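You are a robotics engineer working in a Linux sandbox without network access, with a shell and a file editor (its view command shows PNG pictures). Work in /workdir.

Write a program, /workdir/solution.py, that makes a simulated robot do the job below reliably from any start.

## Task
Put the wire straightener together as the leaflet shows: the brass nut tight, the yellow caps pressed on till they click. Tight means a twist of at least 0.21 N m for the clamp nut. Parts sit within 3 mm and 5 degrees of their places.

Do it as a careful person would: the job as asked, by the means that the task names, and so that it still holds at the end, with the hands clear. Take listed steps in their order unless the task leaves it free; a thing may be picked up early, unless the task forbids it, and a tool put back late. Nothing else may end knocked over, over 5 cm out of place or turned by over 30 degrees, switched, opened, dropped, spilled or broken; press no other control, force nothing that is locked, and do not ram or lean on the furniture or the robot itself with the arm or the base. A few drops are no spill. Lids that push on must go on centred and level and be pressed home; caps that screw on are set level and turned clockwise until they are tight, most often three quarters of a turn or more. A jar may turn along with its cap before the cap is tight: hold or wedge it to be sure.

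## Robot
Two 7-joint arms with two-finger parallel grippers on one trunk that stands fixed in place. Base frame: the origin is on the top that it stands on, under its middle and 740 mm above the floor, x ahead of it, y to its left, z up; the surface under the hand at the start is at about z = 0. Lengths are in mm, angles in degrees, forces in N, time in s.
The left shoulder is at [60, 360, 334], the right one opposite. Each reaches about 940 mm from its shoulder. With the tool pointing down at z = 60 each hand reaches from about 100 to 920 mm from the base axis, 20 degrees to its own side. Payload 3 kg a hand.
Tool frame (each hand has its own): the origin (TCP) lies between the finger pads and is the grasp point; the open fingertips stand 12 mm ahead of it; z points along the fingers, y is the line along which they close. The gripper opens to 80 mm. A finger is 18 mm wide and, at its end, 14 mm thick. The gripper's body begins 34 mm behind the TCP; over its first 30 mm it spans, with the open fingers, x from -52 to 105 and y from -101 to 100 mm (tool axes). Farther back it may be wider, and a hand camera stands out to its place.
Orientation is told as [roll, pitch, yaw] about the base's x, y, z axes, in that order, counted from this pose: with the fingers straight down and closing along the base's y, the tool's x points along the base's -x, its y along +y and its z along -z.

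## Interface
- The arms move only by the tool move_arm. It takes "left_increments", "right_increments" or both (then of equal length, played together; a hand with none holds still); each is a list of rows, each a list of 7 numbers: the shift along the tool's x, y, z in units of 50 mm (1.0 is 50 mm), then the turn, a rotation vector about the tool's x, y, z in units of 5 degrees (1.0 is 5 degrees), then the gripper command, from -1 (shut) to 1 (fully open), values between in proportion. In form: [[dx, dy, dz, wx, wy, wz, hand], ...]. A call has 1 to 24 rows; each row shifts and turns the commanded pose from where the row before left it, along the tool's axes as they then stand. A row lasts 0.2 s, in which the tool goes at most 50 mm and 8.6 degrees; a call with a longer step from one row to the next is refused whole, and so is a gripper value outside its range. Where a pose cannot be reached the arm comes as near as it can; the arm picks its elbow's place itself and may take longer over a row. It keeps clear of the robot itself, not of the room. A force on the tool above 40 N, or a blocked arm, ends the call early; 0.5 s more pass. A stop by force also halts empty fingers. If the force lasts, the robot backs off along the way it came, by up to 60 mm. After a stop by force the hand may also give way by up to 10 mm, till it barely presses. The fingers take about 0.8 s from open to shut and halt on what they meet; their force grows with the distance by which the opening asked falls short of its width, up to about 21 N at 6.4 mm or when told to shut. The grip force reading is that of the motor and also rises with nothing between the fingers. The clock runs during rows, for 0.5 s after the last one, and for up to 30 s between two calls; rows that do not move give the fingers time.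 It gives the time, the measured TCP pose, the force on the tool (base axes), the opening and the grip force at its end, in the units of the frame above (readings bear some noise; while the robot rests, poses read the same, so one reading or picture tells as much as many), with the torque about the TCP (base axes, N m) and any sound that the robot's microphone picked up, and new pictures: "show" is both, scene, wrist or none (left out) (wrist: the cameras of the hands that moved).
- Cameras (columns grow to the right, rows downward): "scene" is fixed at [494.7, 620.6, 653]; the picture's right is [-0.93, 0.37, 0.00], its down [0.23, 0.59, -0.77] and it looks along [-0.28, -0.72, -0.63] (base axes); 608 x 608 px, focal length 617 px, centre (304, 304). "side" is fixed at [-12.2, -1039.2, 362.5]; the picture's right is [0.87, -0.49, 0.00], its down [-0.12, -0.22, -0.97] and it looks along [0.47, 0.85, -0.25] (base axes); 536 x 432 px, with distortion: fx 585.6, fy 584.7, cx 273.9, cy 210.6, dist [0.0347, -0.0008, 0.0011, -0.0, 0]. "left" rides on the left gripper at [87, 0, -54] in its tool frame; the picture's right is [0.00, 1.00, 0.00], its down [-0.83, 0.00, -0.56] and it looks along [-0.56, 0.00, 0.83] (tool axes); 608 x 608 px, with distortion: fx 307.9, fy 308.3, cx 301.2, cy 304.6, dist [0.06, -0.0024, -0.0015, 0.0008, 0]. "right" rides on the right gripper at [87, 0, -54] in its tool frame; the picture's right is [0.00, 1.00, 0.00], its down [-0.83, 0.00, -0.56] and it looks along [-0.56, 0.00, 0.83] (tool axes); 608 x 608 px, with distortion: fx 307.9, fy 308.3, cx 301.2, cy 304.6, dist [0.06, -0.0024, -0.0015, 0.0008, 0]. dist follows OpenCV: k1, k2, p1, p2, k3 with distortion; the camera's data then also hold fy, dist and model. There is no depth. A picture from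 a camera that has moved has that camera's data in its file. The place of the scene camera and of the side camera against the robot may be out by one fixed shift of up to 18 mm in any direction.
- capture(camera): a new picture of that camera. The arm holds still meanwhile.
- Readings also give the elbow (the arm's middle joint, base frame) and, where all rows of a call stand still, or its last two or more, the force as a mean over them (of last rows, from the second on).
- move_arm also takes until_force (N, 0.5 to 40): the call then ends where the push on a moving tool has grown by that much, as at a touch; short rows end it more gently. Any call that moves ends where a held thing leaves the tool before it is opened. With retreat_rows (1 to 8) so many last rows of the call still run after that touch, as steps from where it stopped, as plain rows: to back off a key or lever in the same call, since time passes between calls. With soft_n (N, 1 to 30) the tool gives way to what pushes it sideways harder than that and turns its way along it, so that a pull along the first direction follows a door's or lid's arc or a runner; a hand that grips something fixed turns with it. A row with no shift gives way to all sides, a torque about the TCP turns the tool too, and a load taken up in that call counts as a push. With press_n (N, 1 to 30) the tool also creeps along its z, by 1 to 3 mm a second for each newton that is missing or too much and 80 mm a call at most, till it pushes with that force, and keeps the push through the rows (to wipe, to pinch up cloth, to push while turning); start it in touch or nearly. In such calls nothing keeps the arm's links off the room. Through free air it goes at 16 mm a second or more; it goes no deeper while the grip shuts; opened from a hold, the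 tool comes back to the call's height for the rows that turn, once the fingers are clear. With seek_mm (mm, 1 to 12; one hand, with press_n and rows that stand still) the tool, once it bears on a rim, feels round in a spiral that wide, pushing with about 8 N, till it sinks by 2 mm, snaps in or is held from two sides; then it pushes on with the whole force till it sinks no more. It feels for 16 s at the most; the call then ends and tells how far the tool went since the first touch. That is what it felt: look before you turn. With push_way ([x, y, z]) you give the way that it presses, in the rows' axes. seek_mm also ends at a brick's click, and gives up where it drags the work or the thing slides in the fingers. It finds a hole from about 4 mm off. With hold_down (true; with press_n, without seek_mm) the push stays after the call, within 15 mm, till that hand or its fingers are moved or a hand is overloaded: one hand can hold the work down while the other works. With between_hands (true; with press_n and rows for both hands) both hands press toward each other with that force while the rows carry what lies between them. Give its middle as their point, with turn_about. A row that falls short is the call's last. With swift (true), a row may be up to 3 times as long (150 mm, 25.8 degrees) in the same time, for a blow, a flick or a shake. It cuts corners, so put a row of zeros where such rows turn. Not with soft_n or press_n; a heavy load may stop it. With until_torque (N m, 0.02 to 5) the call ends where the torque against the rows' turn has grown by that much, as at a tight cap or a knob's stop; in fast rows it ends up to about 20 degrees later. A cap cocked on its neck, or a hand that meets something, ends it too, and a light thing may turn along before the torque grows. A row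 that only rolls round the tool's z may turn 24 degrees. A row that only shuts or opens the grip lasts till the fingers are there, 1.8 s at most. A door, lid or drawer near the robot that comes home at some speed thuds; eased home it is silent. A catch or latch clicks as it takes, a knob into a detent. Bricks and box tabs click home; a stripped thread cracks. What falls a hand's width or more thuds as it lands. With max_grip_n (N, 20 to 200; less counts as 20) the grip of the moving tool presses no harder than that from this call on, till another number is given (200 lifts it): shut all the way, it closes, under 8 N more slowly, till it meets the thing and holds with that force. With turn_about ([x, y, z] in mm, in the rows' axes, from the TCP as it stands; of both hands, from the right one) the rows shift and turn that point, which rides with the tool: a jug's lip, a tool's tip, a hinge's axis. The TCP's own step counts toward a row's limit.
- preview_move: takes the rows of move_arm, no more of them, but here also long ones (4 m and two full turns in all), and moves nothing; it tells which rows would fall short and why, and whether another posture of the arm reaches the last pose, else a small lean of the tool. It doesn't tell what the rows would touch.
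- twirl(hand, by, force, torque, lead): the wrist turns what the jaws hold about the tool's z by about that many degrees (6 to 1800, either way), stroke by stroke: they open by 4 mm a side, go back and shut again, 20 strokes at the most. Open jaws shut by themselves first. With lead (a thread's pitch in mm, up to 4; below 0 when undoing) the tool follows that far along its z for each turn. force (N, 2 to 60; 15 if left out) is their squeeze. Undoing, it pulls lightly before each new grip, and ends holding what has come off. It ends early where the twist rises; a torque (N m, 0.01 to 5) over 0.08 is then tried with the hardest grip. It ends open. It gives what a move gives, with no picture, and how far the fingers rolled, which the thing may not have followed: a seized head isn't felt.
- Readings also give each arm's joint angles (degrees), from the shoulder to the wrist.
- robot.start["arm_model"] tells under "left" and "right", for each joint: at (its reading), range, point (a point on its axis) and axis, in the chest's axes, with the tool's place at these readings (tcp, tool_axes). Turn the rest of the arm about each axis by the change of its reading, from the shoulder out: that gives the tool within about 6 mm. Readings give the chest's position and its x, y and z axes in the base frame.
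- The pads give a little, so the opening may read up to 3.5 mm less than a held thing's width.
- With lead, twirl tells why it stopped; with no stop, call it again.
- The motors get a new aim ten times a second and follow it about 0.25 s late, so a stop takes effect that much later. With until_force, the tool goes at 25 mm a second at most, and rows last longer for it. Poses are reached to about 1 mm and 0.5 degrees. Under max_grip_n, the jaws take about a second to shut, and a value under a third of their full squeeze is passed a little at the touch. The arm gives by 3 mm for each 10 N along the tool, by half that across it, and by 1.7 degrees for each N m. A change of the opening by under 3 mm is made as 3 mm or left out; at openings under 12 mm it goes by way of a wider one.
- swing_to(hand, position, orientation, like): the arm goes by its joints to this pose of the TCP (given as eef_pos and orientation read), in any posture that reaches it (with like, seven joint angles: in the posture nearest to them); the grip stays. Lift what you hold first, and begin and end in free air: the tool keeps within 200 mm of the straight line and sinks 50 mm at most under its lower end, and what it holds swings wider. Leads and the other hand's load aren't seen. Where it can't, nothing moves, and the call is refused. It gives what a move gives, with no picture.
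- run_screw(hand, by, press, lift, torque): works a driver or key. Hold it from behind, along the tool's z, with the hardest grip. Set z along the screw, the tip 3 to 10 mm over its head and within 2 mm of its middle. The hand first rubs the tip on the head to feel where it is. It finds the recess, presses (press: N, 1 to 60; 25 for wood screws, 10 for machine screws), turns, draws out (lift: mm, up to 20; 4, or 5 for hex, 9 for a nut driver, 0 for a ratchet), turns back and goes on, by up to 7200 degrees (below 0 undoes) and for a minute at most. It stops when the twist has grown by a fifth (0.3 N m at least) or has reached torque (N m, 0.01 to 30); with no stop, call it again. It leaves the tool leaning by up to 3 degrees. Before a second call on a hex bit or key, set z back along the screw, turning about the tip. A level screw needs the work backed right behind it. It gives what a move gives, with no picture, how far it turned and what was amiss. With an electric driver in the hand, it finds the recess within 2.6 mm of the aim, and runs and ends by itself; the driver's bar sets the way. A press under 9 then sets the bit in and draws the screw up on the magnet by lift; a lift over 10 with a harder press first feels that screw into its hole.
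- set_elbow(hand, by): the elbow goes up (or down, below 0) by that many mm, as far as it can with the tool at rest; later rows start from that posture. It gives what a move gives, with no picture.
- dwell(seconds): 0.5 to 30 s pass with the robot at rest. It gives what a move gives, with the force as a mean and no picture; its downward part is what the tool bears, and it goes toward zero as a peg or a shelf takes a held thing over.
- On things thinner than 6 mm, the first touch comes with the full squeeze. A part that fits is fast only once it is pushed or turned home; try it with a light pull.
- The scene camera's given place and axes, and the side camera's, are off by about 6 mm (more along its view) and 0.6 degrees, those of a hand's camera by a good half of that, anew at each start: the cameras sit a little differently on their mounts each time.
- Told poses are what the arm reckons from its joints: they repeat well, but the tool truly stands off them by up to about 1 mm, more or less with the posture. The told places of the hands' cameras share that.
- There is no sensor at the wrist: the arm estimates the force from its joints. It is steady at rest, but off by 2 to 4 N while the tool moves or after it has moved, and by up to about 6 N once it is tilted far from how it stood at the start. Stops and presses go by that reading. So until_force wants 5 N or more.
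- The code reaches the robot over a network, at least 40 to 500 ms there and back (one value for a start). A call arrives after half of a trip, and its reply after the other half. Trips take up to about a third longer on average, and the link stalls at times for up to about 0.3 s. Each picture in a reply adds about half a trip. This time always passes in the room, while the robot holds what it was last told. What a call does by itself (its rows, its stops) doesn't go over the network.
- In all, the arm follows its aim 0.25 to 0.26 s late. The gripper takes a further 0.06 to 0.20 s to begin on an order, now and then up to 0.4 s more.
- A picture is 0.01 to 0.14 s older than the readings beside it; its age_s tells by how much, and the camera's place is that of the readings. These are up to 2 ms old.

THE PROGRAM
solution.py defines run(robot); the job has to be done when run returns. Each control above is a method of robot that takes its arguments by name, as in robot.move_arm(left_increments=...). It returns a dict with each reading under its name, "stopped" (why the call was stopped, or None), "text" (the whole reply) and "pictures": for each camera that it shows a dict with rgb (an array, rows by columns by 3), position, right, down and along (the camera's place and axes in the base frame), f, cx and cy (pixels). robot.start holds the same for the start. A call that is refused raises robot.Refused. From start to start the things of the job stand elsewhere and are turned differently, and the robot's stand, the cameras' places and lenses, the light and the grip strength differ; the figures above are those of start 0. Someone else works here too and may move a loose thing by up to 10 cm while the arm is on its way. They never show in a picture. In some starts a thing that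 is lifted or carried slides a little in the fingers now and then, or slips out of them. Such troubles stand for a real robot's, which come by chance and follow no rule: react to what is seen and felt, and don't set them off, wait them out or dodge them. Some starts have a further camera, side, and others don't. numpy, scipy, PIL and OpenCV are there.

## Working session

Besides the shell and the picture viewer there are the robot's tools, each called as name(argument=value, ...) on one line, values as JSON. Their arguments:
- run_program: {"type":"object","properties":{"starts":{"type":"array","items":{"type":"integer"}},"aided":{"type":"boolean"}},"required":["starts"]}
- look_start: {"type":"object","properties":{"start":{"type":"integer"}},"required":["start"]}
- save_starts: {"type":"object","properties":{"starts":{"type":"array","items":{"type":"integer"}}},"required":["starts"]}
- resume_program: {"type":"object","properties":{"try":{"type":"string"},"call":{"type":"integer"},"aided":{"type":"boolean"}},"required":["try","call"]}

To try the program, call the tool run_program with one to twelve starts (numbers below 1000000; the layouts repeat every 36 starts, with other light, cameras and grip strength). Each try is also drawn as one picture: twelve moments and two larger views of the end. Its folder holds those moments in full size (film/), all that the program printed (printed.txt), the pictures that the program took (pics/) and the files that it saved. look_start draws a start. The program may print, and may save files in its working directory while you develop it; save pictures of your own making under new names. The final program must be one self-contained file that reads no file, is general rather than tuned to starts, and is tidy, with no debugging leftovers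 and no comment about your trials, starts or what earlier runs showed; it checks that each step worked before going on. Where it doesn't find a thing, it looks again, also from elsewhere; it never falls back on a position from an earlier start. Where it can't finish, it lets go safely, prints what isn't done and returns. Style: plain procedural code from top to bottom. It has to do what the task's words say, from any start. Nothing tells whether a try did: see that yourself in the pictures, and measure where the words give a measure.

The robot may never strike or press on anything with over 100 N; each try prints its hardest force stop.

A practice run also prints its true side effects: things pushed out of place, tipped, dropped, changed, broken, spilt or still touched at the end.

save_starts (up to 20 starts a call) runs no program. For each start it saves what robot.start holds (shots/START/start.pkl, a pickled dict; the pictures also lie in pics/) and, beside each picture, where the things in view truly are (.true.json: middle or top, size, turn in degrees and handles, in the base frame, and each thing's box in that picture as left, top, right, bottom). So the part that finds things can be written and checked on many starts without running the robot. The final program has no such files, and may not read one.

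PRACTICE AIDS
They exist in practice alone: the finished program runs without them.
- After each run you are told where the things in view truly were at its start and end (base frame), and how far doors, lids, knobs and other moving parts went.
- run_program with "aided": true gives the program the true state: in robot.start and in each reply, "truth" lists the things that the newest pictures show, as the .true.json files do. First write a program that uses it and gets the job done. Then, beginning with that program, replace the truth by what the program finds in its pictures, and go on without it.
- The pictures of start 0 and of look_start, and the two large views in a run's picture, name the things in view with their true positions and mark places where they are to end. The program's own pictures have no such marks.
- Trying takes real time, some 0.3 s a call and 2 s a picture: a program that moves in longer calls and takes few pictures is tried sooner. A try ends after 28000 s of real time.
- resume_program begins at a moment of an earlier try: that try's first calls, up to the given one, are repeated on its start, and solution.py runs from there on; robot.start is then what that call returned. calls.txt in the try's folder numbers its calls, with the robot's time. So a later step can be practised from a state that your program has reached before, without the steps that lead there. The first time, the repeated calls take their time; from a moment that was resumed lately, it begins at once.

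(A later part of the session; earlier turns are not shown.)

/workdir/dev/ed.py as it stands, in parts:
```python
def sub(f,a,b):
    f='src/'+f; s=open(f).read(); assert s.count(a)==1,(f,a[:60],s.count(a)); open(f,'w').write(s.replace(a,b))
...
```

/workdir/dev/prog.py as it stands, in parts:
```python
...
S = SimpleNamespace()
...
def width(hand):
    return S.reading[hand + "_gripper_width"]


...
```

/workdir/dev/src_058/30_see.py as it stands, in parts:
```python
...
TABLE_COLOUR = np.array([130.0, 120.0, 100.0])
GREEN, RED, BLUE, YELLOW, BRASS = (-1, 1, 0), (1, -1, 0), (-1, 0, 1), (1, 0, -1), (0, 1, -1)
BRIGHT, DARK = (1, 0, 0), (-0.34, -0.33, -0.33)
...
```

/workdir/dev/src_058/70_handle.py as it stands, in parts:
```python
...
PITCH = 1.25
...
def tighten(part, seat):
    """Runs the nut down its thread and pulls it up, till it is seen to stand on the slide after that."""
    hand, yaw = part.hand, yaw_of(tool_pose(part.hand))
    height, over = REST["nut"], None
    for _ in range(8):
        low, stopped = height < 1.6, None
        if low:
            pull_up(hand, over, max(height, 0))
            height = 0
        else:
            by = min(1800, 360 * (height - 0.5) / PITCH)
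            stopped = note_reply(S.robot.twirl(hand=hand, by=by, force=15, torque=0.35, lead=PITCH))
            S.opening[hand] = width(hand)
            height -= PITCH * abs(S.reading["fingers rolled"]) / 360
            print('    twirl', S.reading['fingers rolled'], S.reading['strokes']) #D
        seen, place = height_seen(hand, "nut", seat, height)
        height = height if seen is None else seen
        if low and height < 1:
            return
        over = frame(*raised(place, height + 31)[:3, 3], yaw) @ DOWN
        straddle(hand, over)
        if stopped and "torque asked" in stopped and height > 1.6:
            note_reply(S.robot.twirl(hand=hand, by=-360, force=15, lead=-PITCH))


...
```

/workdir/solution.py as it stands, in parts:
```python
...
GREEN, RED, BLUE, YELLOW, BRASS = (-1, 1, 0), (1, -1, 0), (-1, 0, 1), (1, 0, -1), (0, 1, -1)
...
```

```bash
cd /workdir && cat dev/ed.py && python3 - <<'EOF'
import sys; sys.path.insert(0,'dev')
from ed import *
sub('src/30_see.py','(1, 0, -1), (0, 1, -1)','(1, 0, -1), (0, 0.8, -1)')
sub('src/70_handle.py','''            S.opening[hand] = width(hand)
            height -= PITCH''','''            S.opening[hand] = width(hand)
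            if stopped and "shut on nothing" in stopped:
                return
            height -= PITCH''')
EOF
grep -n "BRASS =" -r src; cat src/50_survey.py src/60_plan.py | grep -v '#D$'
```

```text
def sub(f,a,b):
    f='src/'+f; s=open(f).read(); assert s.count(a)==1,(f,a[:60],s.count(a)); open(f,'w').write(s.replace(a,b))
def fn(f,name,new):
    """replace the top-level function by new text"""
    import re
    f='src/'+f; s=open(f).read(); m=re.search(r'^def %s\(.*?(?=\n\n\n|\Z)'%name,s,re.S|re.M); assert m,name
    tail=s[m.end():]; open(f,'w').write(s[:m.start()]+new.strip('\n')+(tail if tail else '\n'))
src/30_see.py:5:GREEN, RED, BLUE, YELLOW, BRASS = (-1, 1, 0), (1, -1, 0), (-1, 0, 1), (1, 0, -1), (0, 1, -1)


# ---------------------------------------------------------------- surveying

# Poses of the left tool as x, y, z, yaw and pitch; the right one's are mirrored.
OVERVIEWS = [(340, 200, 520, -15, 10), (330, 60, 480, 0, 5), (330, 380, 480, -10, 5)]
SWEEP = [(430, 130, 350, 0, 34), (430, 450, 350, 0, 34)]
WIDER_SWEEP = [(500, 380, 350, 0, 10), (330, 40, 330, 0, 40), (520, 80, 400, 0, 25), (380, 560, 330, 40, 25),
               (400, 250, 250, -90, 25), (400, 250, 250, 90, 25)]


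def look_from(hand, x, y, z, yaw, pitch):
    side = SIDE[hand]
    return look(hand) if go_to(hand, frame(x, side * y, z, side * yaw, pitch) @ DOWN) else None


def look_at(hand, place, height, wrist, tilt):
    """A picture of a place from above, with the wrist turned from the arm's bearing and the hand leaning outward."""
    x, y = place[:2, 3] - S.model[hand]["point"][0][:2]
    for further, higher in ((0, 0), (12, 0), (0, 70), (24, 70), (-15, 70)):
        outward = frame(*place[:2, 3], 0, np.degrees(np.arctan2(y, x)), tilt + further)
        if go_to(hand, outward @ frame(yaw=SIDE[hand] * wrist) @ frame(-15, 0, height + higher) @ DOWN):
            return look(hand)
    return None


def calibration(views):
    """The camera's true seat on the hand, and the plate's pose, that agree best with all these pictures."""
    hand = views[0].hand
    marks = grid([-50, 50], [-120, 0, 120], [PLATE_TOP, 45])
    seen = []
    for view in views:
        pose, share = fit(view, SHAPES["plate"], S.plate, [6, 6, 6, 1, 1, 1], [14, 9, 5, 3, 2])
        if share > 0.4:
            seen.append((view, project(view, apply(pose, marks))))
    mount = S.mount[hand]

    def misses(step):
        S.mount[hand] = mount @ nudge(step[:6])
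        points = apply(S.plate @ nudge(step[6:]), marks)
        height = S.plate[2, 3] + step[8]
        return np.r_[np.ravel([project(view, points) - pixels for view, pixels in seen]) / 2,
                     step[:6] / [3, 3, 3, 0.4, 0.4, 0.4], step[6:] / [9, 9, 9, 0.2, 0.2, 2], height]

    step = least_squares(misses, np.zeros(12)).x
    S.mount[hand], S.plate = mount @ nudge(step[:6]), S.plate @ nudge(step[6:])
    return len(seen) >= 3


def calibrate(hand):
    """Looks at the plate with the hand turned and tilted in several ways."""
    angles = ((-125, 25), (-125, 0), (-45, 0), (-45, 25), (35, 25), (35, 0))
    views = list(filter(None, [look_at(hand, S.plate, 176, wrist, tilt) for wrist, tilt in angles]))
    return len(views) >= 3 and calibration(views)


def sweep(hand, poses, done=lambda: False):
    """Takes stock from these poses in turn till that is done; returns the pictures."""
    views = []
    for pose in poses:
        view = not done() and look_from(hand, *pose)
        if view:
            take_stock(view)
            views.append(view)
    return views


def survey():
    """Finds the leaflet, the plate and the parts; returns what is amiss, if anything."""
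    for hand in HANDS:
        move(hand, raised(tool_pose(hand), max(0, 400 - tool_pose(hand)[2, 3])), 40)
    views = []
    for pose in OVERVIEWS:
        views += filter(None, [look_from(hand, *pose) for hand in HANDS])
        S.leaflet = find_leaflet(views)
        S.plate = None if S.leaflet is None else find_plate(views)
        if S.plate is not None:
            break
    else:
        return "the leaflet and the plate were not both found"
    for hand in HANDS[::-1]:
        if not calibrate(hand):
            return "the plate could not be measured"
        for view in views:
            if view.hand == hand:
                take_stock(view)
        sweep(hand, SWEEP)
    S.leaflet = next(pose for pose in (find_leaflet(views), S.leaflet) if pose is not None)
    for hand in HANDS:
        sweep(hand, WIDER_SWEEP, lambda: not any(map(missing, COUNT)))
    return None


# ---------------------------------------------------------------- planning

CARRY_HEIGHT = 78.0
RELAY_COST = 150.0
LEANS = (0, 14, 22, 29, 35)


def tip_depth(lean):
    """How far the fingertips reach below the TCP."""
    return 12 * np.cos(np.radians(lean)) + 9 * np.sin(np.radians(abs(lean)))


def new_grip(pose, across, turns, cost=0.0):
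    """The tool's pose as seen from a part's, the width between the fingers, and the turns that it may be given."""
    return SimpleNamespace(pose=pose, width=float(across), turns=turns, cost=cost)


def grips_of(part, lean=0, rough=False):
    """Ways to hold a part. Rough ones do for moving it out of a tight place, but not for fitting it."""
    length, across, top = np.ptp(solid_of(part), axis=0)
    floor = 2.0
    if part.kind == "slide":
        studs = apply(own_frame(part), grid([-17], [-32, 32], [31 if is_stray(part) else 28]))
        floor = studs[:, 2].min() - 13.5
        sides = [] if is_stray(part) else [(*studs.mean(0), yaw, 74) for yaw in (0, 180)]
        if rough:
            level = [yaw for yaw in range(0, 360, 30) if abs(np.sin(np.radians(yaw))) * part.lie[1] < 6]
            sides += [(*stud, yaw, 10) for stud in studs for yaw in level]
    elif is_stray(part):
        floor -= part.pose[2, 3]
        sides = [(0, 0, top / 2 + above, yaw, np.ptp(solid_of(part) @ frame(yaw=yaw)[:3, 1]))
                 for yaw in range(0, 180, 15) for above in (3, 8, 12, 16)]
    elif on_its_side(part.lie):
        sides = [(0, 0, top / 2 + 4, yaw, length if yaw % 180 else across) for yaw in (0, 90, 180, 270)]
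    elif part.kind == "guide":
        sides = [(0, 0, 30, 90, 16), (0, 0, 30, 0, 28)]
        if rough:
            sides += [(0, 0, 30, yaw, 27) for yaw in (65, 115)]
    else:
        z = {"nut": 31 if part.lie == UPRIGHT else 16, "roller": 14, "cap": 16.5}[part.kind]
        sides = [(x, 0, z, 0, across) for x in ((0, -4, 4) if rough else (0,))]
    lowest = floor + tip_depth(lean) - 6 * np.cos(np.radians(lean))
    return [new_grip(frame(x, y, max(z - 6, lowest), yaw, -lean) @ frame(z=6) @ DOWN, size, turns_of(part),
                     (4 * z + 2 * size) * is_stray(part)) for x, y, z, yaw, size in sides if size < 75]


def turnovers(part):
    """Pairs of grips: to take a fallen part leaning one way, and to put it down leaning the other."""
    held = apply(own_frame(part), np.array([0, 0, {"nut": 28, "roller": 8, "cap": 7.5, "guide": 18}[part.kind]]))
    solid = solid_of(part) - held
    pairs = []
    for yaw, before, after in ((180, 32, -48), (0, 48, -32)):
        height = -apply(frame(pitch=after - before), solid)[:, 2].min()
        back = max(0, *((2 + tip_depth(lean) - z) / np.cos(np.radians(lean))
                        for z, lean in ((held[2], before), (height, after))))
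        tool, across = frame(z=back, yaw=yaw) @ DOWN, np.ptp(solid[:, 1])
        pairs.append((new_grip(frame(*held, pitch=before) @ tool, across, turns_of(part)),
                      new_grip(frame(z=height, pitch=after) @ tool, across, (0,))))
    return pairs


def hand_room(tools, opening, blocks):
    balls = place_balls(tools, hand_balls(opening)).reshape(-1, 4)
    return min(gap_to_blocks(balls, blocks), gap_to_leaflet(balls) - 6, gap_to_trunk(balls) - S.wariness)


def postures_along(hand, q, tools):
    """The postures in which the tool passes these poses, as far as it gets."""
    path = []
    for tool in tools:
        q, there = inverse(hand, q, tool, rounds=8)
        if not there[0]:
            break
        path.append(q[0])


def best_way(hand, pose, grip, gaps, but=None):
    """The easiest straight way down to a grip on a part at this pose, with the jaws wider by one of the gaps."""
    x, y = pose[:2, 3] - S.model[hand]["point"][0][:2]
    if np.hypot(x, y) > 830:
        return None
    blocks = obstacles(but)
    heights = np.linspace(0, max(30, CARRY_HEIGHT - pose[2, 3]), 7) / -grip.pose[2, 2]
    options = []
    for turn in grip.turns:
        tool = pose @ frame(yaw=turn) @ grip.pose
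        line = np.array([tool @ frame(z=-h) for h in heights])
        for gap in gaps:
            room = hand_room(line, grip.width + gap, blocks)
            if room > 1.2:
                wrist = wrap(yaw_of(tool) - np.degrees(np.arctan2(y, x)))
                cost = 3 * (gaps[0] - gap) + 60 / min(room, 12) + abs(wrist) / 20 + S.random.random() * S.whim
                cost += grip.cost
                options.append(SimpleNamespace(cost=cost, turn=turn, line=line, opening=grip.width + gap))
                break
    ways = []
    for way in sorted(options, key=lambda option: option.cost):
        for q in postures(hand, way.line[0])[:3]:
            path = postures_along(hand, q, way.line)
            if len(path) >= 6 and not shunned(hand, path[-1]):
                balls = hand_balls(way.opening)
                things, robot, table = arm_gaps(hand, path, balls[balls[:, 3] > 7.5], blocks, PARKED)
                if min(things, table) > 1 and robot > -1:
                    way.q, way.cost = path[-1], way.cost + awkwardness(hand, path).max() + max(0, 50 - robot) / 3
                    ways.append(way)
                    break
        if len(ways) == 3:
            break
    return min(ways, key=lambda w: w.cost, default=None)


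def way_to_take(hand, part, grip):
    gaps = [gap for gap in (24, 14, 8) if grip.width + gap <= 80] or [80 - grip.width]
    return best_way(hand, part.pose, grip, gaps, part)


def way_to_put(hand, pose, grip, but=None):
    return best_way(hand, pose, grip, (6,), but)


def plans_for(parts, endings):
    """Ways to take one of the parts with a hand and a grip with which it can be fitted."""
    plans = []
    for hand, grip, put in endings:
        for part in parts:
            way = part.lie == UPRIGHT and way_to_take(hand, part, grip)
            if way:
                cost = way.cost + put.cost + 10 * (np.abs(joints(hand) - PARKED).max() < 8)
                plans.append(SimpleNamespace(cost=cost, hand=hand, part=part, grip=grip, take=way, put=put, seat=True))
    return plans


def free_spots(part):
    """Places on the table with much room round them, the most central first."""
    blocks = obstacles(part)
    reach = 65 if part.kind == "slide" else 22
    spots = []
    for x, y in grid(np.arange(140, 520, 20), np.arange(-420, 421, 20)):
        ball = np.array([[x, y, 0, reach]])
        room = min(gap_to_blocks(ball, blocks), gap_to_leaflet(ball) - 30, gap_to_trunk(ball) - 60)
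        if room > 8:
            spots.append((np.hypot(x - 330, y) / 12 - min(room, 30), x, y))
    return [(x, y) for _, x, y in sorted(spots)]


def can_go_on(part, endings):
    """Whether a part could be fitted from where it stands, or turned over from where it lies."""
    if not is_fallen(part):
        return not endings or any(plan.cost < RELAY_COST for plan in plans_for([part], endings))
    ways = (way_to_take(hand, part, grip) for grip, _ in turnovers(part) for hand in HANDS)
    return any(way and way.cost < 90 for way in ways)


def way_to_spot(hand, part, grip, lie=UPRIGHT, endings=()):
    """An easy way to put a part down on a free place from which the work can go on, once it lies there as told."""
    grip = new_grip(grip.pose, grip.width, (0,))
    for x, y in free_spots(part)[:80:4]:
        ways = [(way_to_put(hand, frame(x, y, 0, yaw), grip, part), yaw) for yaw in range(0, 360, 30)]
        for way, yaw in sorted((w for w in ways if w[0] and w[0].cost < 90), key=lambda w: w[0].cost):
            there = new_part(part.kind, frame(x, y, 0, yaw), lie)
            if can_go_on(there, endings):
                return way
            if len(turns_of(there)) > 2:
                break
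    return None


def relay_for(parts, endings=()):
    """A way to move one of the parts to a free place; a fallen one is turned toward upright if there is room."""
    stages = [[(part, first, last, UPRIGHT if on_its_side(part.lie) else FALLEN[part.kind][0])
               for part in filter(is_fallen, parts) for first, last in turnovers(part)]]
    for lean in LEANS:
        stages.append([(part, grip, grip, part.lie) for part in parts for grip in grips_of(part, lean, True)])
    for stage in stages:
        takes = [(way_to_take(hand, *entry[:2]), hand, *entry) for entry in stage for hand in HANDS]
        for way, hand, part, first, last, lie in sorted((t for t in takes if t[0]), key=lambda t: t[0].cost)[:6]:
            put = way_to_spot(hand, part, last, lie, endings)
            if put:
                return SimpleNamespace(cost=way.cost + put.cost + RELAY_COST, hand=hand, part=part, grip=first,
                                       take=way, put=put, seat=False)
    return None


def clear_round(parts):
    """A way to move a neighbour of these parts to a free place."""
    return relay_for([p for p in S.loose if any(0 < apart(p.pose, part.pose) < 130 for part in parts)])


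def make_plan(kind, seat):
    """Which part to take with which hand, and where to bring it: to its seat or first to a free place."""
    strays = list(filter(is_stray, S.loose))
    if strays:
        return relay_for(strays) or clear_round(strays)
    parts = [part for part in S.loose if part.kind == kind]
    seated = new_part(kind, S.plate @ seat)
    endings = [(hand, grip, way_to_put(hand, seated.pose, grip)) for hand in HANDS for grip in grips_of(seated)]
    endings = [ending for ending in endings if ending[2]]
    plans = plans_for(parts, endings)
    if endings and min((plan.cost for plan in plans), default=np.inf) > RELAY_COST + 40:
        plans += filter(None, [relay_for(parts, endings)])
    return min(plans, key=lambda plan: plan.cost, default=None) or clear_round(parts if endings else [seated])Traceback (most recent call last):
  File "<stdin>", line 3, in <module>
  File "/workdir/dev/ed.py", line 2, in sub
    f='src/'+f; s=open(f).read(); assert s.count(a)==1,(f,a[:60],s.count(a)); open(f,'w').write(s.replace(a,b))
                  ~~~~^^^
FileNotFoundError: [Errno 2] No such file or directory: 'src/src/30_see.py'
```

```bash
cd /workdir && python3 - <<'EOF'
import sys; sys.path.insert(0,'dev')
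from ed import *
sub('30_see.py','(1, 0, -1), (0, 1, -1)','(1, 0, -1), (0, 0.8, -1)')
sub('70_handle.py','''            S.opening[hand] = width(hand)
            height -= PITCH''','''            S.opening[hand] = width(hand)
            if stopped and "shut on nothing" in stopped:
                return
            height -= PITCH''')
EOF
python3 dev/build.py && cp solution.py dev/solution_064.py && grep -n "BRASS =" solution.py; grep -c "" solution.py; grep -nE "#D|_mark|_TXT|print\(" solution.py; cat dev/regress.py; python3 -m pyflakes solution.py 2>&1 | head
```

```text
523:GREEN, RED, BLUE, YELLOW, BRASS = (-1, 1, 0), (1, -1, 0), (-1, 0, 1), (1, 0, -1), (0, 0.8, -1)
1814
1726:            print(f"A {part.kind} slipped out of the fingers.")
1814:    print(f"Not done: {trouble}. Still to fit: {left_over}." if trouble else "The wire straightener is assembled.")
import sys; sys.path.insert(0,'dev')
from off import *
def fixed(d):
    for k in ('loose','fitted','held'):
        for p in d[k]:
            if not hasattr(p,'lie'): p.lie=UPRIGHT
    return d
for run in sys.argv[1:]:
    L,R=setup(run); state(run,'step0'); fixed(vars(S)); n=0; cnt=0; t0=time.time(); out=[]
    for name,kw,r in L[1:]:
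        if name=='note':
            if kw[0]=='state': vars(S).update({k:v for k,v in fixed(pickle.loads(kw[3])).items() if k!='reading'})
            continue
        if isinstance(r,str): continue
        n+=1
        if name=='capture' and kw['camera'] in HANDS:
            R.capture=lambda camera,r=r:{'pictures':{camera:unpng(r['pictures'][camera])}}
            v=look(kw['camera']); keep=S.loose; S.loose=[]
            if width(v.hand)>42:
              for s in sightings(v,out_of_sight(v,S.fitted)):
                cnt+=1; d=np.linalg.norm(camera_of(v)[:3,3]-s.pose[:3,3])
                k=min(tparts(run),key=lambda p:apart(p.pose,s.pose)); e=apart(k.pose,s.pose)
                if s.lie!=UPRIGHT or (e<18 and k.kind!=s.kind): out.append('%d:%s%s/%s e%.0f d%.0f s%.2f'%(n,s.kind,s.lie,k.kind,e,d,s.score))
            S.loose=keep
        elif 'left_eef_pos' in r: S.reading=r
    print(run,cnt,'%.0fs'%(time.time()-t0),*out,sep=' | ')
python3.13: No module named pyflakes
```

```bash
cd /workdir && export OMP_NUM_THREADS=1 && (timeout 550 python3 dev/regress.py 057_start82 057_start86 057_start88 057_start89 2>&1 | cut -c1-700 > /tmp/w/r1.txt & timeout 550 python3 dev/regress.py 057_start91 057_start90 046_start72 046_start76 2>&1 | cut -c1-700 > /tmp/w/r2.txt; wait); cat /tmp/w/r1.txt /tmp/w/r2.txt
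```

```text
057_start82 | 181 | 12s
057_start86 | 177 | 12s | 49:cap(0, 90)/cap e6 d331 s0.61
057_start88 | 153 | 11s | 56:cap(0, 90)/cap e3 d320 s0.77 | 253:guide(90, 90)/guide e12 d307 s0.50
057_start89 | 151 | 10s | 52:cap(0, 90)/cap e3 d313 s0.46
057_start91 | 160 | 14s
057_start90 | 182 | 11s | 417:cap(0, 180)/cap e61 d230 s0.96 | 426:cap(0, 180)/cap e60 d294 s0.93 | 429:cap(0, 180)/cap e60 d230 s0.94 | 436:cap(0, 180)/cap e60 d213 s0.91 | 438:cap(0, 180)/cap e60 d140 s0.92 | 474:cap(0, 90)/guide e102 d184 s0.88 | 474:guide(90, 90)/guide e1 d253 s0.41 | 476:cap(0, 90)/guide e101 d129 s0.83
046_start72 | 165 | 13s
046_start76 | 352 | 27s | 18:cap(0, 90)/cap e10 d369 s0.42 | 18:cap(0, 90)/cap e10 d376 s0.58 | 49:cap(0, 90)/cap e6 d351 s0.40 | 136:cap(0, 90)/cap e7 d293 s0.48 | 212:cap(0, 90)/cap e1 d322 s0.57
```

```bash
cd /workdir
rm -rf dev/src_064; cp -r src dev/src_064; cmp solution.py dev/solution_064.py
```

```text
(no output)
```

run_program(starts=[104,105,106,107,108,109,110,111,112,113,114,115])

```text
start 104: the program ran to its end; ended at 913 s after 579 calls; force stops 0; side effects: none; picture: runs/064_start104/film.png
truly, at the start (base frame, mm): roller slide middle [295.0, -357.0, 19.0], turned -37.0 degrees; grooved roller middle [367.0, -28.0, 8.0], turned 100.0 degrees; grooved roller middle [225.0, 146.0, 8.0], turned 35.0 degrees; grooved roller middle [384.0, 337.0, 8.0], turned -25.0 degrees; grooved roller middle [116.0, 240.0, 8.0], turned -179.0 degrees; grooved roller middle [336.0, 65.0, 8.0], turned 48.0 degrees; wire guide middle [348.0, 228.0, 17.0], turned 59.0 degrees; wire guide middle [301.0, -4.0, 17.0], turned 57.0 degrees; clamp nut middle [314.0, -187.0, 18.0], turned -4.0 degrees; stud cap middle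 [337.0, -106.0, 8.0], turned 45.0 degrees; stud cap middle [287.0, -446.0, 8.0], turned 109.0 degrees; stud cap middle [44.0, -206.0, 8.0], turned 113.0 degrees; stud cap middle [264.0, -213.0, 8.0], turned 67.0 degrees; stud cap middle [278.0, -513.0, 8.0], turned 17.0 degrees; leaflet middle [530.0, -100.0, 133.0], turned -91.0 degrees; leaflet middle [821.0, -50.0, 133.0], turned 90.0 degrees
truly, at the end (base frame, mm): roller slide middle [244.0, -50.0, 35.0], turned -90.0 degrees; grooved roller middle [191.0, -114.0, 36.0], turned 10.0 degrees; grooved roller middle [191.0, 14.0, 36.0], turned 80.0 degrees; grooved roller middle [227.0, -82.0, 36.0], turned -84.0 degrees; grooved roller middle [227.0, -18.0, 36.0], turned -74.0 degrees; grooved roller middle [191.0, -50.0, 36.0], turned 78.0 degrees; wire guide middle [209.0, 68.0, 33.0], turned 90.0 degrees; wire guide middle [209.0, -168.0, 33.0], turned 90.0 degrees; clamp nut middle [260.0, -50.0, 46.0], turned -60.0 degrees; stud cap middle [191.0, -114.0, 52.0], turned 46.0 degrees; stud cap middle [191.0, 14.0, 52.0], turned -87.0 degrees; stud cap middle [227.0, -82.0, 52.0], turned -82.0 degrees; stud cap middle [191.0, -50.0, 52.0], turned 82.0 degrees; stud cap middle [227.0, -18.0, 52.0], turned -27.0 degrees
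The wire straightener is assembled.

start 105: the program ran to its end; ended at 3105 s after 1836 calls; force stops 0; side effects: none; picture: runs/064_start105/film.png
truly, at the start (base frame, mm): roller slide middle [466.0, -143.0, 19.0], turned 101.0 degrees; grooved roller middle [270.0, 344.0, 8.0], turned -37.0 degrees; grooved roller middle [317.0, 416.0, 8.0], turned -132.0 degrees; grooved roller middle [480.0, 209.0, 8.0], turned -75.0 degrees; grooved roller middle [221.0, 10.0, 8.0], turned 90.0 degrees; grooved roller middle [463.0, 32.0, 8.0], turned 156.0 degrees; wire guide middle [337.0, 218.0, 17.0], turned -88.0 degrees; wire guide middle [383.0, 513.0, 17.0], turned -125.0 degrees; clamp nut middle [502.0, -298.0, 18.0], turned -178.0 degrees; stud cap middle [344.0, -240.0, 8.0], turned 144.0 degrees; stud cap middle [306.0, -153.0, 8.0], turned 50.0 degrees; stud cap middle [509.0, -348.0, 8.0], turned 23.0 degrees; stud cap middle [198.0, -147.0, 8.0], turned -10.0 degrees; stud cap middle [151.0, -166.0, 8.0], turned -35.0 degrees; leaflet middle [635.0, 53.0, 133.0], turned -91.0 degrees; leaflet middle [921.0, 50.0, 133.0], turned 90.0 degrees
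truly, at the end (base frame, mm): roller slide middle [344.0, 50.0, 35.0], turned -90.0 degrees; grooved roller middle [327.0, 17.0, 36.0], turned 66.0 degrees; grooved roller middle [327.0, 81.0, 36.0], turned -162.0 degrees; grooved roller middle [291.0, -14.0, 36.0], turned 176.0 degrees; grooved roller middle [291.0, 114.0, 36.0], turned -90.0 degrees; grooved roller middle [291.0, 50.0, 36.0], turned -174.0 degrees; wire guide middle [309.0, 168.0, 33.0], turned -90.0 degrees; wire guide middle [309.0, -68.0, 33.0], turned 90.0 degrees; clamp nut middle [360.0, 50.0, 46.0], turned 157.0 degrees; stud cap middle [291.0, 50.0, 52.0], turned 146.0 degrees; stud cap middle [291.0, -14.0, 52.0], turned 49.0 degrees; stud cap middle [291.0, 114.0, 52.0], turned -27.0 degrees; stud cap middle [327.0, 18.0, 52.0], turned 9.0 degrees; stud cap middle [327.0, 82.0, 52.0], turned -5.0 degrees
The wire straightener is assembled.

start 106: the program ran to its end; ended at 712 s after 457 calls; force stops 0; side effects: none; picture: runs/064_start106/film.png
truly, at the start (base frame, mm): roller slide middle [418.0, -159.0, 19.0], turned -92.0 degrees; grooved roller middle [109.0, 149.0, 8.0], turned 37.0 degrees; grooved roller middle [248.0, 156.0, 8.0], turned -163.0 degrees; grooved roller middle [433.0, 79.0, 8.0], turned -115.0 degrees; grooved roller middle [446.0, 269.0, 8.0], turned -112.0 degrees; grooved roller middle [353.0, 391.0, 8.0], turned 98.0 degrees; wire guide middle [242.0, 276.0, 17.0], turned 101.0 degrees; wire guide middle [296.0, 209.0, 17.0], turned -74.0 degrees; clamp nut middle [329.0, -270.0, 18.0], turned -77.0 degrees; stud cap middle [435.0, -396.0, 8.0], turned -147.0 degrees; stud cap middle [473.0, -452.0, 8.0], turned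 -7.0 degrees; stud cap middle [467.0, -344.0, 8.0], turned 42.0 degrees; stud cap middle [503.0, -257.0, 8.0], turned 136.0 degrees; stud cap middle [371.0, -462.0, 8.0], turned -45.0 degrees; leaflet middle [608.0, 58.0, 133.0], turned -89.0 degrees
truly, at the end (base frame, mm): roller slide middle [344.0, -50.0, 35.0], turned -90.0 degrees; grooved roller middle [327.0, -82.0, 36.0], turned -53.0 degrees; grooved roller middle [291.0, 14.0, 36.0], turned -119.0 degrees; grooved roller middle [291.0, -114.0, 36.0], turned 155.0 degrees; grooved roller middle [291.0, -50.0, 36.0], turned -113.0 degrees; grooved roller middle [327.0, -18.0, 36.0], turned 98.0 degrees; wire guide middle [309.0, 68.0, 33.0], turned 91.0 degrees; wire guide middle [309.0, -168.0, 33.0], turned -91.0 degrees; clamp nut middle [360.0, -50.0, 46.0], turned -107.0 degrees; stud cap middle [327.0, -82.0, 52.0], turned -102.0 degrees; stud cap middle [291.0, -50.0, 52.0], turned 68.0 degrees; stud cap middle [291.0, 14.0, 52.0], turned 102.0 degrees; stud cap middle [291.0, -114.0, 52.0], turned 135.0 degrees; stud cap middle [327.0, -18.0, 52.0], turned 59.0 degrees
The wire straightener is assembled.

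start 107: the program ran to its end; ended at 971 s after 587 calls; force stops 0; side effects: none; picture: runs/064_start107/film.png
truly, at the start (base frame, mm): roller slide middle [328.0, -285.0, 19.0], turned -153.0 degrees; grooved roller middle [301.0, 391.0, 8.0], turned 13.0 degrees; grooved roller middle [126.0, 116.0, 8.0], turned 155.0 degrees; grooved roller middle [478.0, 453.0, 8.0], turned 91.0 degrees; grooved roller middle [168.0, 37.0, 8.0], turned 32.0 degrees; grooved roller middle [396.0, 343.0, 8.0], turned 118.0 degrees; wire guide middle [430.0, 196.0, 17.0], turned -121.0 degrees; wire guide middle [463.0, -8.0, 17.0], turned -9.0 degrees; clamp nut middle [466.0, -179.0, 18.0], turned 96.0 degrees; stud cap middle [297.0, -150.0, 8.0], turned 141.0 degrees; stud cap middle [209.0, -136.0, 8.0], turned -114.0 degrees; stud cap middle [108.0, -225.0, 8.0], turned 138.0 degrees; stud cap middle [78.0, -144.0, 8.0], turned 127.0 degrees; stud cap middle [389.0, -189.0, 8.0], turned 80.0 degrees; leaflet middle [617.0, 46.0, 133.0], turned -90.0 degrees
truly, at the end (base frame, mm): roller slide middle [344.0, 50.0, 35.0], turned -90.0 degrees; grooved roller middle [327.0, 82.0, 36.0], turned -62.0 degrees; grooved roller middle [327.0, 18.0, 36.0], turned 65.0 degrees; grooved roller middle [291.0, -14.0, 36.0], turned -53.0 degrees; grooved roller middle [291.0, 114.0, 36.0], turned 76.0 degrees; grooved roller middle [291.0, 50.0, 36.0], turned 73.0 degrees; wire guide middle [309.0, -68.0, 33.0], turned -90.0 degrees; wire guide middle [309.0, 168.0, 33.0], turned -90.0 degrees; clamp nut middle [360.0, 50.0, 46.0], turned 39.0 degrees; stud cap middle [291.0, 114.0, 52.0], turned 157.0 degrees; stud cap middle [291.0, 50.0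, 52.0], turned -99.0 degrees; stud cap middle [327.0, 82.0, 52.0], turned 139.0 degrees; stud cap middle [327.0, 18.0, 52.0], turned 125.0 degrees; stud cap middle [291.0, -14.0, 52.0], turned 109.0 degrees
A roller slipped out of the fingers.
A guide slipped out of the fingers.
The wire straightener is assembled.

start 108: the program ran to its end; ended at 800 s after 511 calls; force stops 0; side effects: none; picture: runs/064_start108/film.png
truly, at the start (base frame, mm): roller slide middle [430.0, -232.0, 19.0], turned 74.0 degrees; grooved roller middle [537.0, 161.0, 8.0], turned 81.0 degrees; grooved roller middle [331.0, 87.0, 8.0], turned 162.0 degrees; grooved roller middle [193.0, 83.0, 8.0], turned 0.0 degrees; grooved roller middle [422.0, -111.0, 8.0], turned -137.0 degrees; grooved roller middle [100.0, 224.0, 8.0], turned 165.0 degrees; wire guide middle [473.0, 61.0, 17.0], turned 113.0 degrees; wire guide middle [416.0, 129.0, 17.0], turned -56.0 degrees; clamp nut middle [539.0, -542.0, 18.0], turned 120.0 degrees; stud cap middle [255.0, -291.0, 8.0], turned 123.0 degrees; stud cap middle [254.0, -469.0, 8.0], turned -88.0 degrees; stud cap middle [402.0, -352.0, 8.0], turned -22.0 degrees; stud cap middle [335.0, -403.0, 8.0], turned 162.0 degrees; stud cap middle [218.0, -191.0, 8.0], turned 41.0 degrees; leaflet middle [616.0, -140.0, 133.0], turned -91.0 degrees; leaflet middle [921.0, -100.0, 133.0], turned 90.0 degrees
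truly, at the end (base frame, mm): roller slide middle [344.0, -100.0, 35.0], turned -90.0 degrees; grooved roller middle [291.0, -164.0, 36.0], turned -9.0 degrees; grooved roller middle [291.0, -36.0, 36.0], turned 180.0 degrees; grooved roller middle [327.0, -132.0, 36.0], turned -75.0 degrees; grooved roller middle [291.0, -100.0, 36.0], turned -167.0 degrees; grooved roller middle [327.0, -68.0, 36.0], turned 61.0 degrees; wire guide middle [309.0, 18.0, 33.0], turned 90.0 degrees; wire guide middle [309.0, -218.0, 33.0], turned -90.0 degrees; clamp nut middle [360.0, -100.0, 46.0], turned -162.0 degrees; stud cap middle [291.0, -100.0, 52.0], turned -177.0 degrees; stud cap middle [327.0, -68.0, 52.0], turned 47.0 degrees; stud cap middle [291.0, -164.0, 52.0], turned -23.0 degrees; stud cap middle [327.0, -132.0, 52.0], turned -138.0 degrees; stud cap middle [291.0, -36.0, 52.0], turned -4.0 degrees
The wire straightener is assembled.

start 109: the program ran to its end; ended at 867 s after 547 calls; force stops 2, the hardest at 40 N; side effects: none; picture: runs/064_start109/film.png
truly, at the start (base frame, mm): roller slide middle [169.0, -156.0, 19.0], turned 131.0 degrees; grooved roller middle [302.0, 392.0, 8.0], turned -3.0 degrees; grooved roller middle [391.0, 434.0, 8.0], turned -64.0 degrees; grooved roller middle [384.0, 242.0, 8.0], turned 54.0 degrees; grooved roller middle [405.0, 39.0, 8.0], turned -94.0 degrees; grooved roller middle [57.0, 134.0, 8.0], turned 111.0 degrees; wire guide middle [229.0, 346.0, 17.0], turned 168.0 degrees; wire guide middle [211.0, 138.0, 17.0], turned 16.0 degrees; clamp nut middle [260.0, -407.0, 18.0], turned 98.0 degrees; stud cap middle [593.0, -196.0, 8.0], turned 66.0 degrees; stud cap middle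 [191.0, -21.0, 8.0], turned -164.0 degrees; stud cap middle [446.0, -246.0, 8.0], turned 101.0 degrees; stud cap middle [418.0, -90.0, 8.0], turned 7.0 degrees; stud cap middle [233.0, 60.0, 8.0], turned 158.0 degrees; leaflet middle [573.0, 134.0, 133.0], turned -89.0 degrees
truly, at the end (base frame, mm): roller slide middle [344.0, 50.0, 35.0], turned -90.0 degrees; grooved roller middle [291.0, 114.0, 36.0], turned 42.0 degrees; grooved roller middle [327.0, 18.0, 36.0], turned -79.0 degrees; grooved roller middle [291.0, 50.0, 36.0], turned 8.0 degrees; grooved roller middle [291.0, -14.0, 36.0], turned 146.0 degrees; grooved roller middle [327.0, 82.0, 36.0], turned -10.0 degrees; wire guide middle [309.0, 168.0, 33.0], turned 91.0 degrees; wire guide middle [309.0, -68.0, 33.0], turned -90.0 degrees; clamp nut middle [360.0, 50.0, 46.0], turned 160.0 degrees; stud cap middle [291.0, -14.0, 52.0], turned 95.0 degrees; stud cap middle [327.0, 82.0, 52.0], turned -134.0 degrees; stud cap middle [291.0, 114.0, 52.0], turned 144.0 degrees; stud cap middle [291.0, 50.0, 52.0], turned 51.0 degrees; stud cap middle [327.0, 18.0, 52.0], turned 53.0 degrees
The wire straightener is assembled.

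start 110: the program ran to its end; ended at 970 s after 517 calls; force stops 1, the hardest at 40 N; side effects: none; picture: runs/064_start110/film.png
truly, at the start (base frame, mm): roller slide middle [276.0, -403.0, 19.0], turned -33.0 degrees; grooved roller middle [301.0, 245.0, 8.0], turned -139.0 degrees; grooved roller middle [259.0, 448.0, 8.0], turned 167.0 degrees; grooved roller middle [457.0, 359.0, 8.0], turned -23.0 degrees; grooved roller middle [449.0, 221.0, 8.0], turned -158.0 degrees; grooved roller middle [213.0, 162.0, 8.0], turned -70.0 degrees; wire guide middle [419.0, 494.0, 17.0], turned 115.0 degrees; wire guide middle [265.0, 386.0, 17.0], turned 105.0 degrees; clamp nut middle [243.0, -151.0, 18.0], turned -87.0 degrees; stud cap middle [160.0, -247.0, 8.0], turned 150.0 degrees; stud cap middle [423.0, -97.0, 8.0], turned -64.0 degrees; stud cap middle [434.0, -179.0, 8.0], turned -74.0 degrees; stud cap middle [264.0, -279.0, 8.0], turned -8.0 degrees; stud cap middle [211.0, -25.0, 8.0], turned -141.0 degrees; leaflet middle [643.0, 128.0, 133.0], turned -90.0 degrees
truly, at the end (base frame, mm): roller slide middle [344.0, 50.0, 35.0], turned -90.0 degrees; grooved roller middle [291.0, 114.0, 36.0], turned -94.0 degrees; grooved roller middle [327.0, 82.0, 36.0], turned 92.0 degrees; grooved roller middle [291.0, 50.0, 36.0], turned -38.0 degrees; grooved roller middle [291.0, -14.0, 36.0], turned 97.0 degrees; grooved roller middle [326.0, 18.0, 36.0], turned -85.0 degrees; wire guide middle [309.0, -68.0, 33.0], turned 90.0 degrees; wire guide middle [309.0, 168.0, 33.0], turned -90.0 degrees; clamp nut middle [360.0, 50.0, 46.0], turned -98.0 degrees; stud cap middle [327.0, 82.0, 52.0], turned -180.0 degrees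; stud cap middle [291.0, 50.0, 52.0], turned -78.0 degrees; stud cap middle [291.0, -14.0, 52.0], turned -73.0 degrees; stud cap middle [327.0, 18.0, 52.0], turned -9.0 degrees; stud cap middle [291.0, 114.0, 52.0], turned -141.0 degrees
The wire straightener is assembled.

start 111: the program ran to its end; ended at 1135 s after 661 calls; force stops 0; side effects: none; picture: runs/064_start111/film.png
truly, at the start (base frame, mm): roller slide middle [164.0, -87.0, 19.0], turned 171.0 degrees; grooved roller middle [356.0, 41.0, 8.0], turned 49.0 degrees; grooved roller middle [185.0, 243.0, 8.0], turned -100.0 degrees; grooved roller middle [426.0, 280.0, 8.0], turned 121.0 degrees; grooved roller middle [375.0, 395.0, 8.0], turned 86.0 degrees; grooved roller middle [394.0, 152.0, 8.0], turned 41.0 degrees; wire guide middle [238.0, 318.0, 17.0], turned -66.0 degrees; wire guide middle [152.0, 106.0, 17.0], turned -118.0 degrees; clamp nut middle [328.0, -65.0, 18.0], turned -145.0 degrees; stud cap middle [131.0, -235.0, 8.0], turned -101.0 degrees; stud cap middle [154.0, -4.0, 8.0], turned -168.0 degrees; stud cap middle [394.0, -298.0, 8.0], turned -104.0 degrees; stud cap middle [322.0, -303.0, 8.0], turned 71.0 degrees; stud cap middle [329.0, -237.0, 8.0], turned 118.0 degrees; leaflet middle [579.0, -28.0, 133.0], turned -85.0 degrees
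truly, at the end (base frame, mm): roller slide middle [294.0, 100.0, 35.0], turned -90.0 degrees; grooved roller middle [241.0, 164.0, 36.0], turned 168.0 degrees; grooved roller middle [277.0, 68.0, 36.0], turned 86.0 degrees; grooved roller middle [241.0, 36.0, 36.0], turned 121.0 degrees; grooved roller middle [277.0, 132.0, 36.0], turned 65.0 degrees; grooved roller middle [241.0, 100.0, 36.0], turned 56.0 degrees; wire guide middle [259.0, 218.0, 33.0], turned 90.0 degrees; wire guide middle [259.0, -18.0, 33.0], turned -90.0 degrees; clamp nut middle [310.0, 100.0, 46.0], turned -172.0 degrees; stud cap middle [277.0, 132.0, 52.0], turned 61.0 degrees; stud cap middle [241.0, 100.0, 52.0], turned -138.0 degrees; stud cap middle [241.0, 36.0, 52.0], turned -104.0 degrees; stud cap middle [277.0, 68.0, 52.0], turned 56.0 degrees; stud cap middle [241.0, 164.0, 52.0], turned 163.0 degrees
A roller slipped out of the fingers.
A roller slipped out of the fingers.
The wire straightener is assembled.

start 112: the program ran to its end; ended at 961 s after 506 calls; force stops 0; side effects: none; picture: runs/064_start112/film.png
truly, at the start (base frame, mm): roller slide middle [298.0, -389.0, 19.0], turned -111.0 degrees; grooved roller middle [230.0, 86.0, 8.0], turned -128.0 degrees; grooved roller middle [424.0, 58.0, 8.0], turned -19.0 degrees; grooved roller middle [174.0, 245.0, 8.0], turned 139.0 degrees; grooved roller middle [370.0, 130.0, 8.0], turned 164.0 degrees; grooved roller middle [511.0, 188.0, 8.0], turned -68.0 degrees; wire guide middle [363.0, 40.0, 17.0], turned -130.0 degrees; wire guide middle [272.0, 218.0, 17.0], turned 144.0 degrees; clamp nut middle [482.0, -544.0, 18.0], turned -136.0 degrees; stud cap middle [172.0, -168.0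, 8.0], turned -26.0 degrees; stud cap middle [466.0, -412.0, 8.0], turned -26.0 degrees; stud cap middle [171.0, -217.0, 8.0], turned 24.0 degrees; stud cap middle [404.0, -142.0, 8.0], turned 80.0 degrees; stud cap middle [443.0, -92.0, 8.0], turned 151.0 degrees; leaflet middle [612.0, -132.0, 133.0], turned -89.0 degrees
truly, at the end (base frame, mm): roller slide middle [344.0, -150.0, 35.0], turned -90.0 degrees; grooved roller middle [327.0, -183.0, 36.0], turned -67.0 degrees; grooved roller middle [291.0, -150.0, 36.0], turned -5.0 degrees; grooved roller middle [327.0, -118.0, 36.0], turned 167.0 degrees; grooved roller middle [291.0, -86.0, 36.0], turned 134.0 degrees; grooved roller middle [291.0, -214.0, 36.0], turned -173.0 degrees; wire guide middle [309.0, -268.0, 33.0], turned -90.0 degrees; wire guide middle [309.0, -32.0, 33.0], turned 90.0 degrees; clamp nut middle [360.0, -150.0, 46.0], turned -103.0 degrees; stud cap middle [291.0, -150.0, 52.0], turned 19.0 degrees; stud cap middle [327.0, -118.0, 52.0], turned -11.0 degrees; stud cap middle [327.0, -182.0, 52.0], turned 56.0 degrees; stud cap middle [291.0, -86.0, 52.0], turned 20.0 degrees; stud cap middle [291.0, -214.0, 52.0], turned 92.0 degrees
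The wire straightener is assembled.

start 113: the program ran to its end; ended at 891 s after 546 calls; force stops 0; side effects: none; picture: runs/064_start113/film.png
truly, at the start (base frame, mm): roller slide middle [593.0, -212.0, 19.0], turned 122.0 degrees; grooved roller middle [117.0, 193.0, 8.0], turned 177.0 degrees; grooved roller middle [360.0, 397.0, 8.0], turned 165.0 degrees; grooved roller middle [342.0, 248.0, 8.0], turned 1.0 degrees; grooved roller middle [419.0, 122.0, 8.0], turned 62.0 degrees; grooved roller middle [416.0, 56.0, 8.0], turned -81.0 degrees; wire guide middle [197.0, 161.0, 17.0], turned 160.0 degrees; wire guide middle [286.0, 327.0, 17.0], turned 106.0 degrees; clamp nut middle [226.0, -58.0, 18.0], turned 149.0 degrees; stud cap middle [105.0, -177.0, 8.0], turned 144.0 degrees; stud cap middle [245.0, -308.0, 8.0], turned -148.0 degrees; stud cap middle [390.0, -425.0, 8.0], turned 166.0 degrees; stud cap middle [319.0, -207.0, 8.0], turned -154.0 degrees; stud cap middle [410.0, -33.0, 8.0], turned -27.0 degrees; leaflet middle [606.0, 92.0, 133.0], turned -79.0 degrees
truly, at the end (base frame, mm): roller slide middle [344.0, 50.0, 35.0], turned -90.0 degrees; grooved roller middle [327.0, 82.0, 36.0], turned -153.0 degrees; grooved roller middle [327.0, 18.0, 36.0], turned 150.0 degrees; grooved roller middle [291.0, -14.0, 36.0], turned 1.0 degrees; grooved roller middle [291.0, 50.0, 36.0], turned 48.0 degrees; grooved roller middle [291.0, 114.0, 36.0], turned 22.0 degrees; wire guide middle [309.0, -68.0, 33.0], turned 91.0 degrees; wire guide middle [309.0, 168.0, 33.0], turned 90.0 degrees; clamp nut middle [360.0, 50.0, 46.0], turned 78.0 degrees; stud cap middle [327.0, 18.0, 52.0], turned 144.0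 degrees; stud cap middle [291.0, 114.0, 52.0], turned -58.0 degrees; stud cap middle [327.0, 82.0, 52.0], turned -88.0 degrees; stud cap middle [291.0, 50.0, 52.0], turned -155.0 degrees; stud cap middle [291.0, -14.0, 52.0], turned 31.0 degrees
The wire straightener is assembled.

start 114: the program ran to its end; ended at 1013 s after 570 calls; force stops 0; side effects: none; picture: runs/064_start114/film.png
truly, at the start (base frame, mm): roller slide middle [262.0, -335.0, 19.0], turned 81.0 degrees; grooved roller middle [400.0, 289.0, 8.0], turned 30.0 degrees; grooved roller middle [204.0, 425.0, 8.0], turned 148.0 degrees; grooved roller middle [406.0, 372.0, 8.0], turned -101.0 degrees; grooved roller middle [332.0, 516.0, 8.0], turned -141.0 degrees; grooved roller middle [253.0, 510.0, 8.0], turned -51.0 degrees; wire guide middle [323.0, -66.0, 17.0], turned -98.0 degrees; wire guide middle [400.0, 78.0, 17.0], turned -98.0 degrees; clamp nut middle [333.0, -127.0, 18.0], turned 47.0 degrees; stud cap middle [155.0, 226.0, 8.0], turned -163.0 degrees; stud cap middle [372.0, 21.0, 8.0], turned 6.0 degrees; stud cap middle [391.0, -47.0, 8.0], turned 50.0 degrees; stud cap middle [148.0, 138.0, 8.0], turned -130.0 degrees; stud cap middle [107.0, -5.0, 8.0], turned -129.0 degrees; leaflet middle [563.0, 48.0, 133.0], turned -86.0 degrees; leaflet middle [871.0, 100.0, 133.0], turned 90.0 degrees
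truly, at the end (base frame, mm): roller slide middle [294.0, 100.0, 35.0], turned -90.0 degrees; grooved roller middle [241.0, 36.0, 36.0], turned -14.0 degrees; grooved roller middle [277.0, 132.0, 36.0], turned 73.0 degrees; grooved roller middle [241.0, 100.0, 36.0], turned -116.0 degrees; grooved roller middle [277.0, 68.0, 36.0], turned 134.0 degrees; grooved roller middle [241.0, 164.0, 36.0], turned -156.0 degrees; wire guide middle [259.0, 218.0, 33.0], turned -90.0 degrees; wire guide middle [259.0, -18.0, 33.0], turned -90.0 degrees; clamp nut middle [310.0, 100.0, 46.0], turned 20.0 degrees; stud cap middle [277.0, 68.0, 52.0], turned 152.0 degrees; stud cap middle [241.0, 100.0, 52.0], turned 83.0 degrees; stud cap middle [241.0, 36.0, 52.0], turned 37.0 degrees; stud cap middle [241.0, 164.0, 52.0], turned -85.0 degrees; stud cap middle [277.0, 132.0, 52.0], turned 111.0 degrees
The wire straightener is assembled.

start 115: the program ran to its end; ended at 882 s after 556 calls; force stops 0; side effects: none; picture: runs/064_start115/film.png
truly, at the start (base frame, mm): roller slide middle [239.0, -259.0, 19.0], turned -64.0 degrees; grooved roller middle [477.0, 212.0, 8.0], turned 100.0 degrees; grooved roller middle [202.0, 303.0, 8.0], turned 45.0 degrees; grooved roller middle [305.0, 414.0, 8.0], turned -157.0 degrees; grooved roller middle [357.0, 270.0, 8.0], turned 31.0 degrees; grooved roller middle [422.0, 396.0, 8.0], turned 94.0 degrees; wire guide middle [275.0, 350.0, 17.0], turned 168.0 degrees; wire guide middle [476.0, 303.0, 17.0], turned 26.0 degrees; clamp nut middle [455.0, -120.0, 18.0], turned -123.0 degrees; stud cap middle [199.0, 0.0, 8.0], turned -34.0 degrees; stud cap middle [469.0, -250.0, 8.0], turned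 -122.0 degrees; stud cap middle [396.0, -194.0, 8.0], turned 30.0 degrees; stud cap middle [226.0, 46.0, 8.0], turned -76.0 degrees; stud cap middle [346.0, -302.0, 8.0], turned -74.0 degrees; leaflet middle [624.0, 64.0, 133.0], turned -92.0 degrees
truly, at the end (base frame, mm): roller slide middle [344.0, 50.0, 35.0], turned -90.0 degrees; grooved roller middle [291.0, -14.0, 36.0], turned -4.0 degrees; grooved roller middle [327.0, 82.0, 36.0], turned 169.0 degrees; grooved roller middle [327.0, 18.0, 36.0], turned -172.0 degrees; grooved roller middle [291.0, 50.0, 36.0], turned -14.0 degrees; grooved roller middle [291.0, 114.0, 36.0], turned 147.0 degrees; wire guide middle [309.0, 168.0, 33.0], turned 90.0 degrees; wire guide middle [309.0, -68.0, 33.0], turned -90.0 degrees; clamp nut middle [360.0, 50.0, 46.0], turned -167.0 degrees; stud cap middle [291.0, 114.0, 52.0], turned -19.0 degrees; stud cap middle [291.0, -14.0, 52.0], turned -77.0 degrees; stud cap middle [327.0, 18.0, 52.0], turned 60.0 degrees; stud cap middle [291.0, 50.0, 52.0], turned -32.0 degrees; stud cap middle [327.0, 82.0, 52.0], turned -59.0 degrees
A roller slipped out of the fingers.
The wire straightener is assembled.
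```

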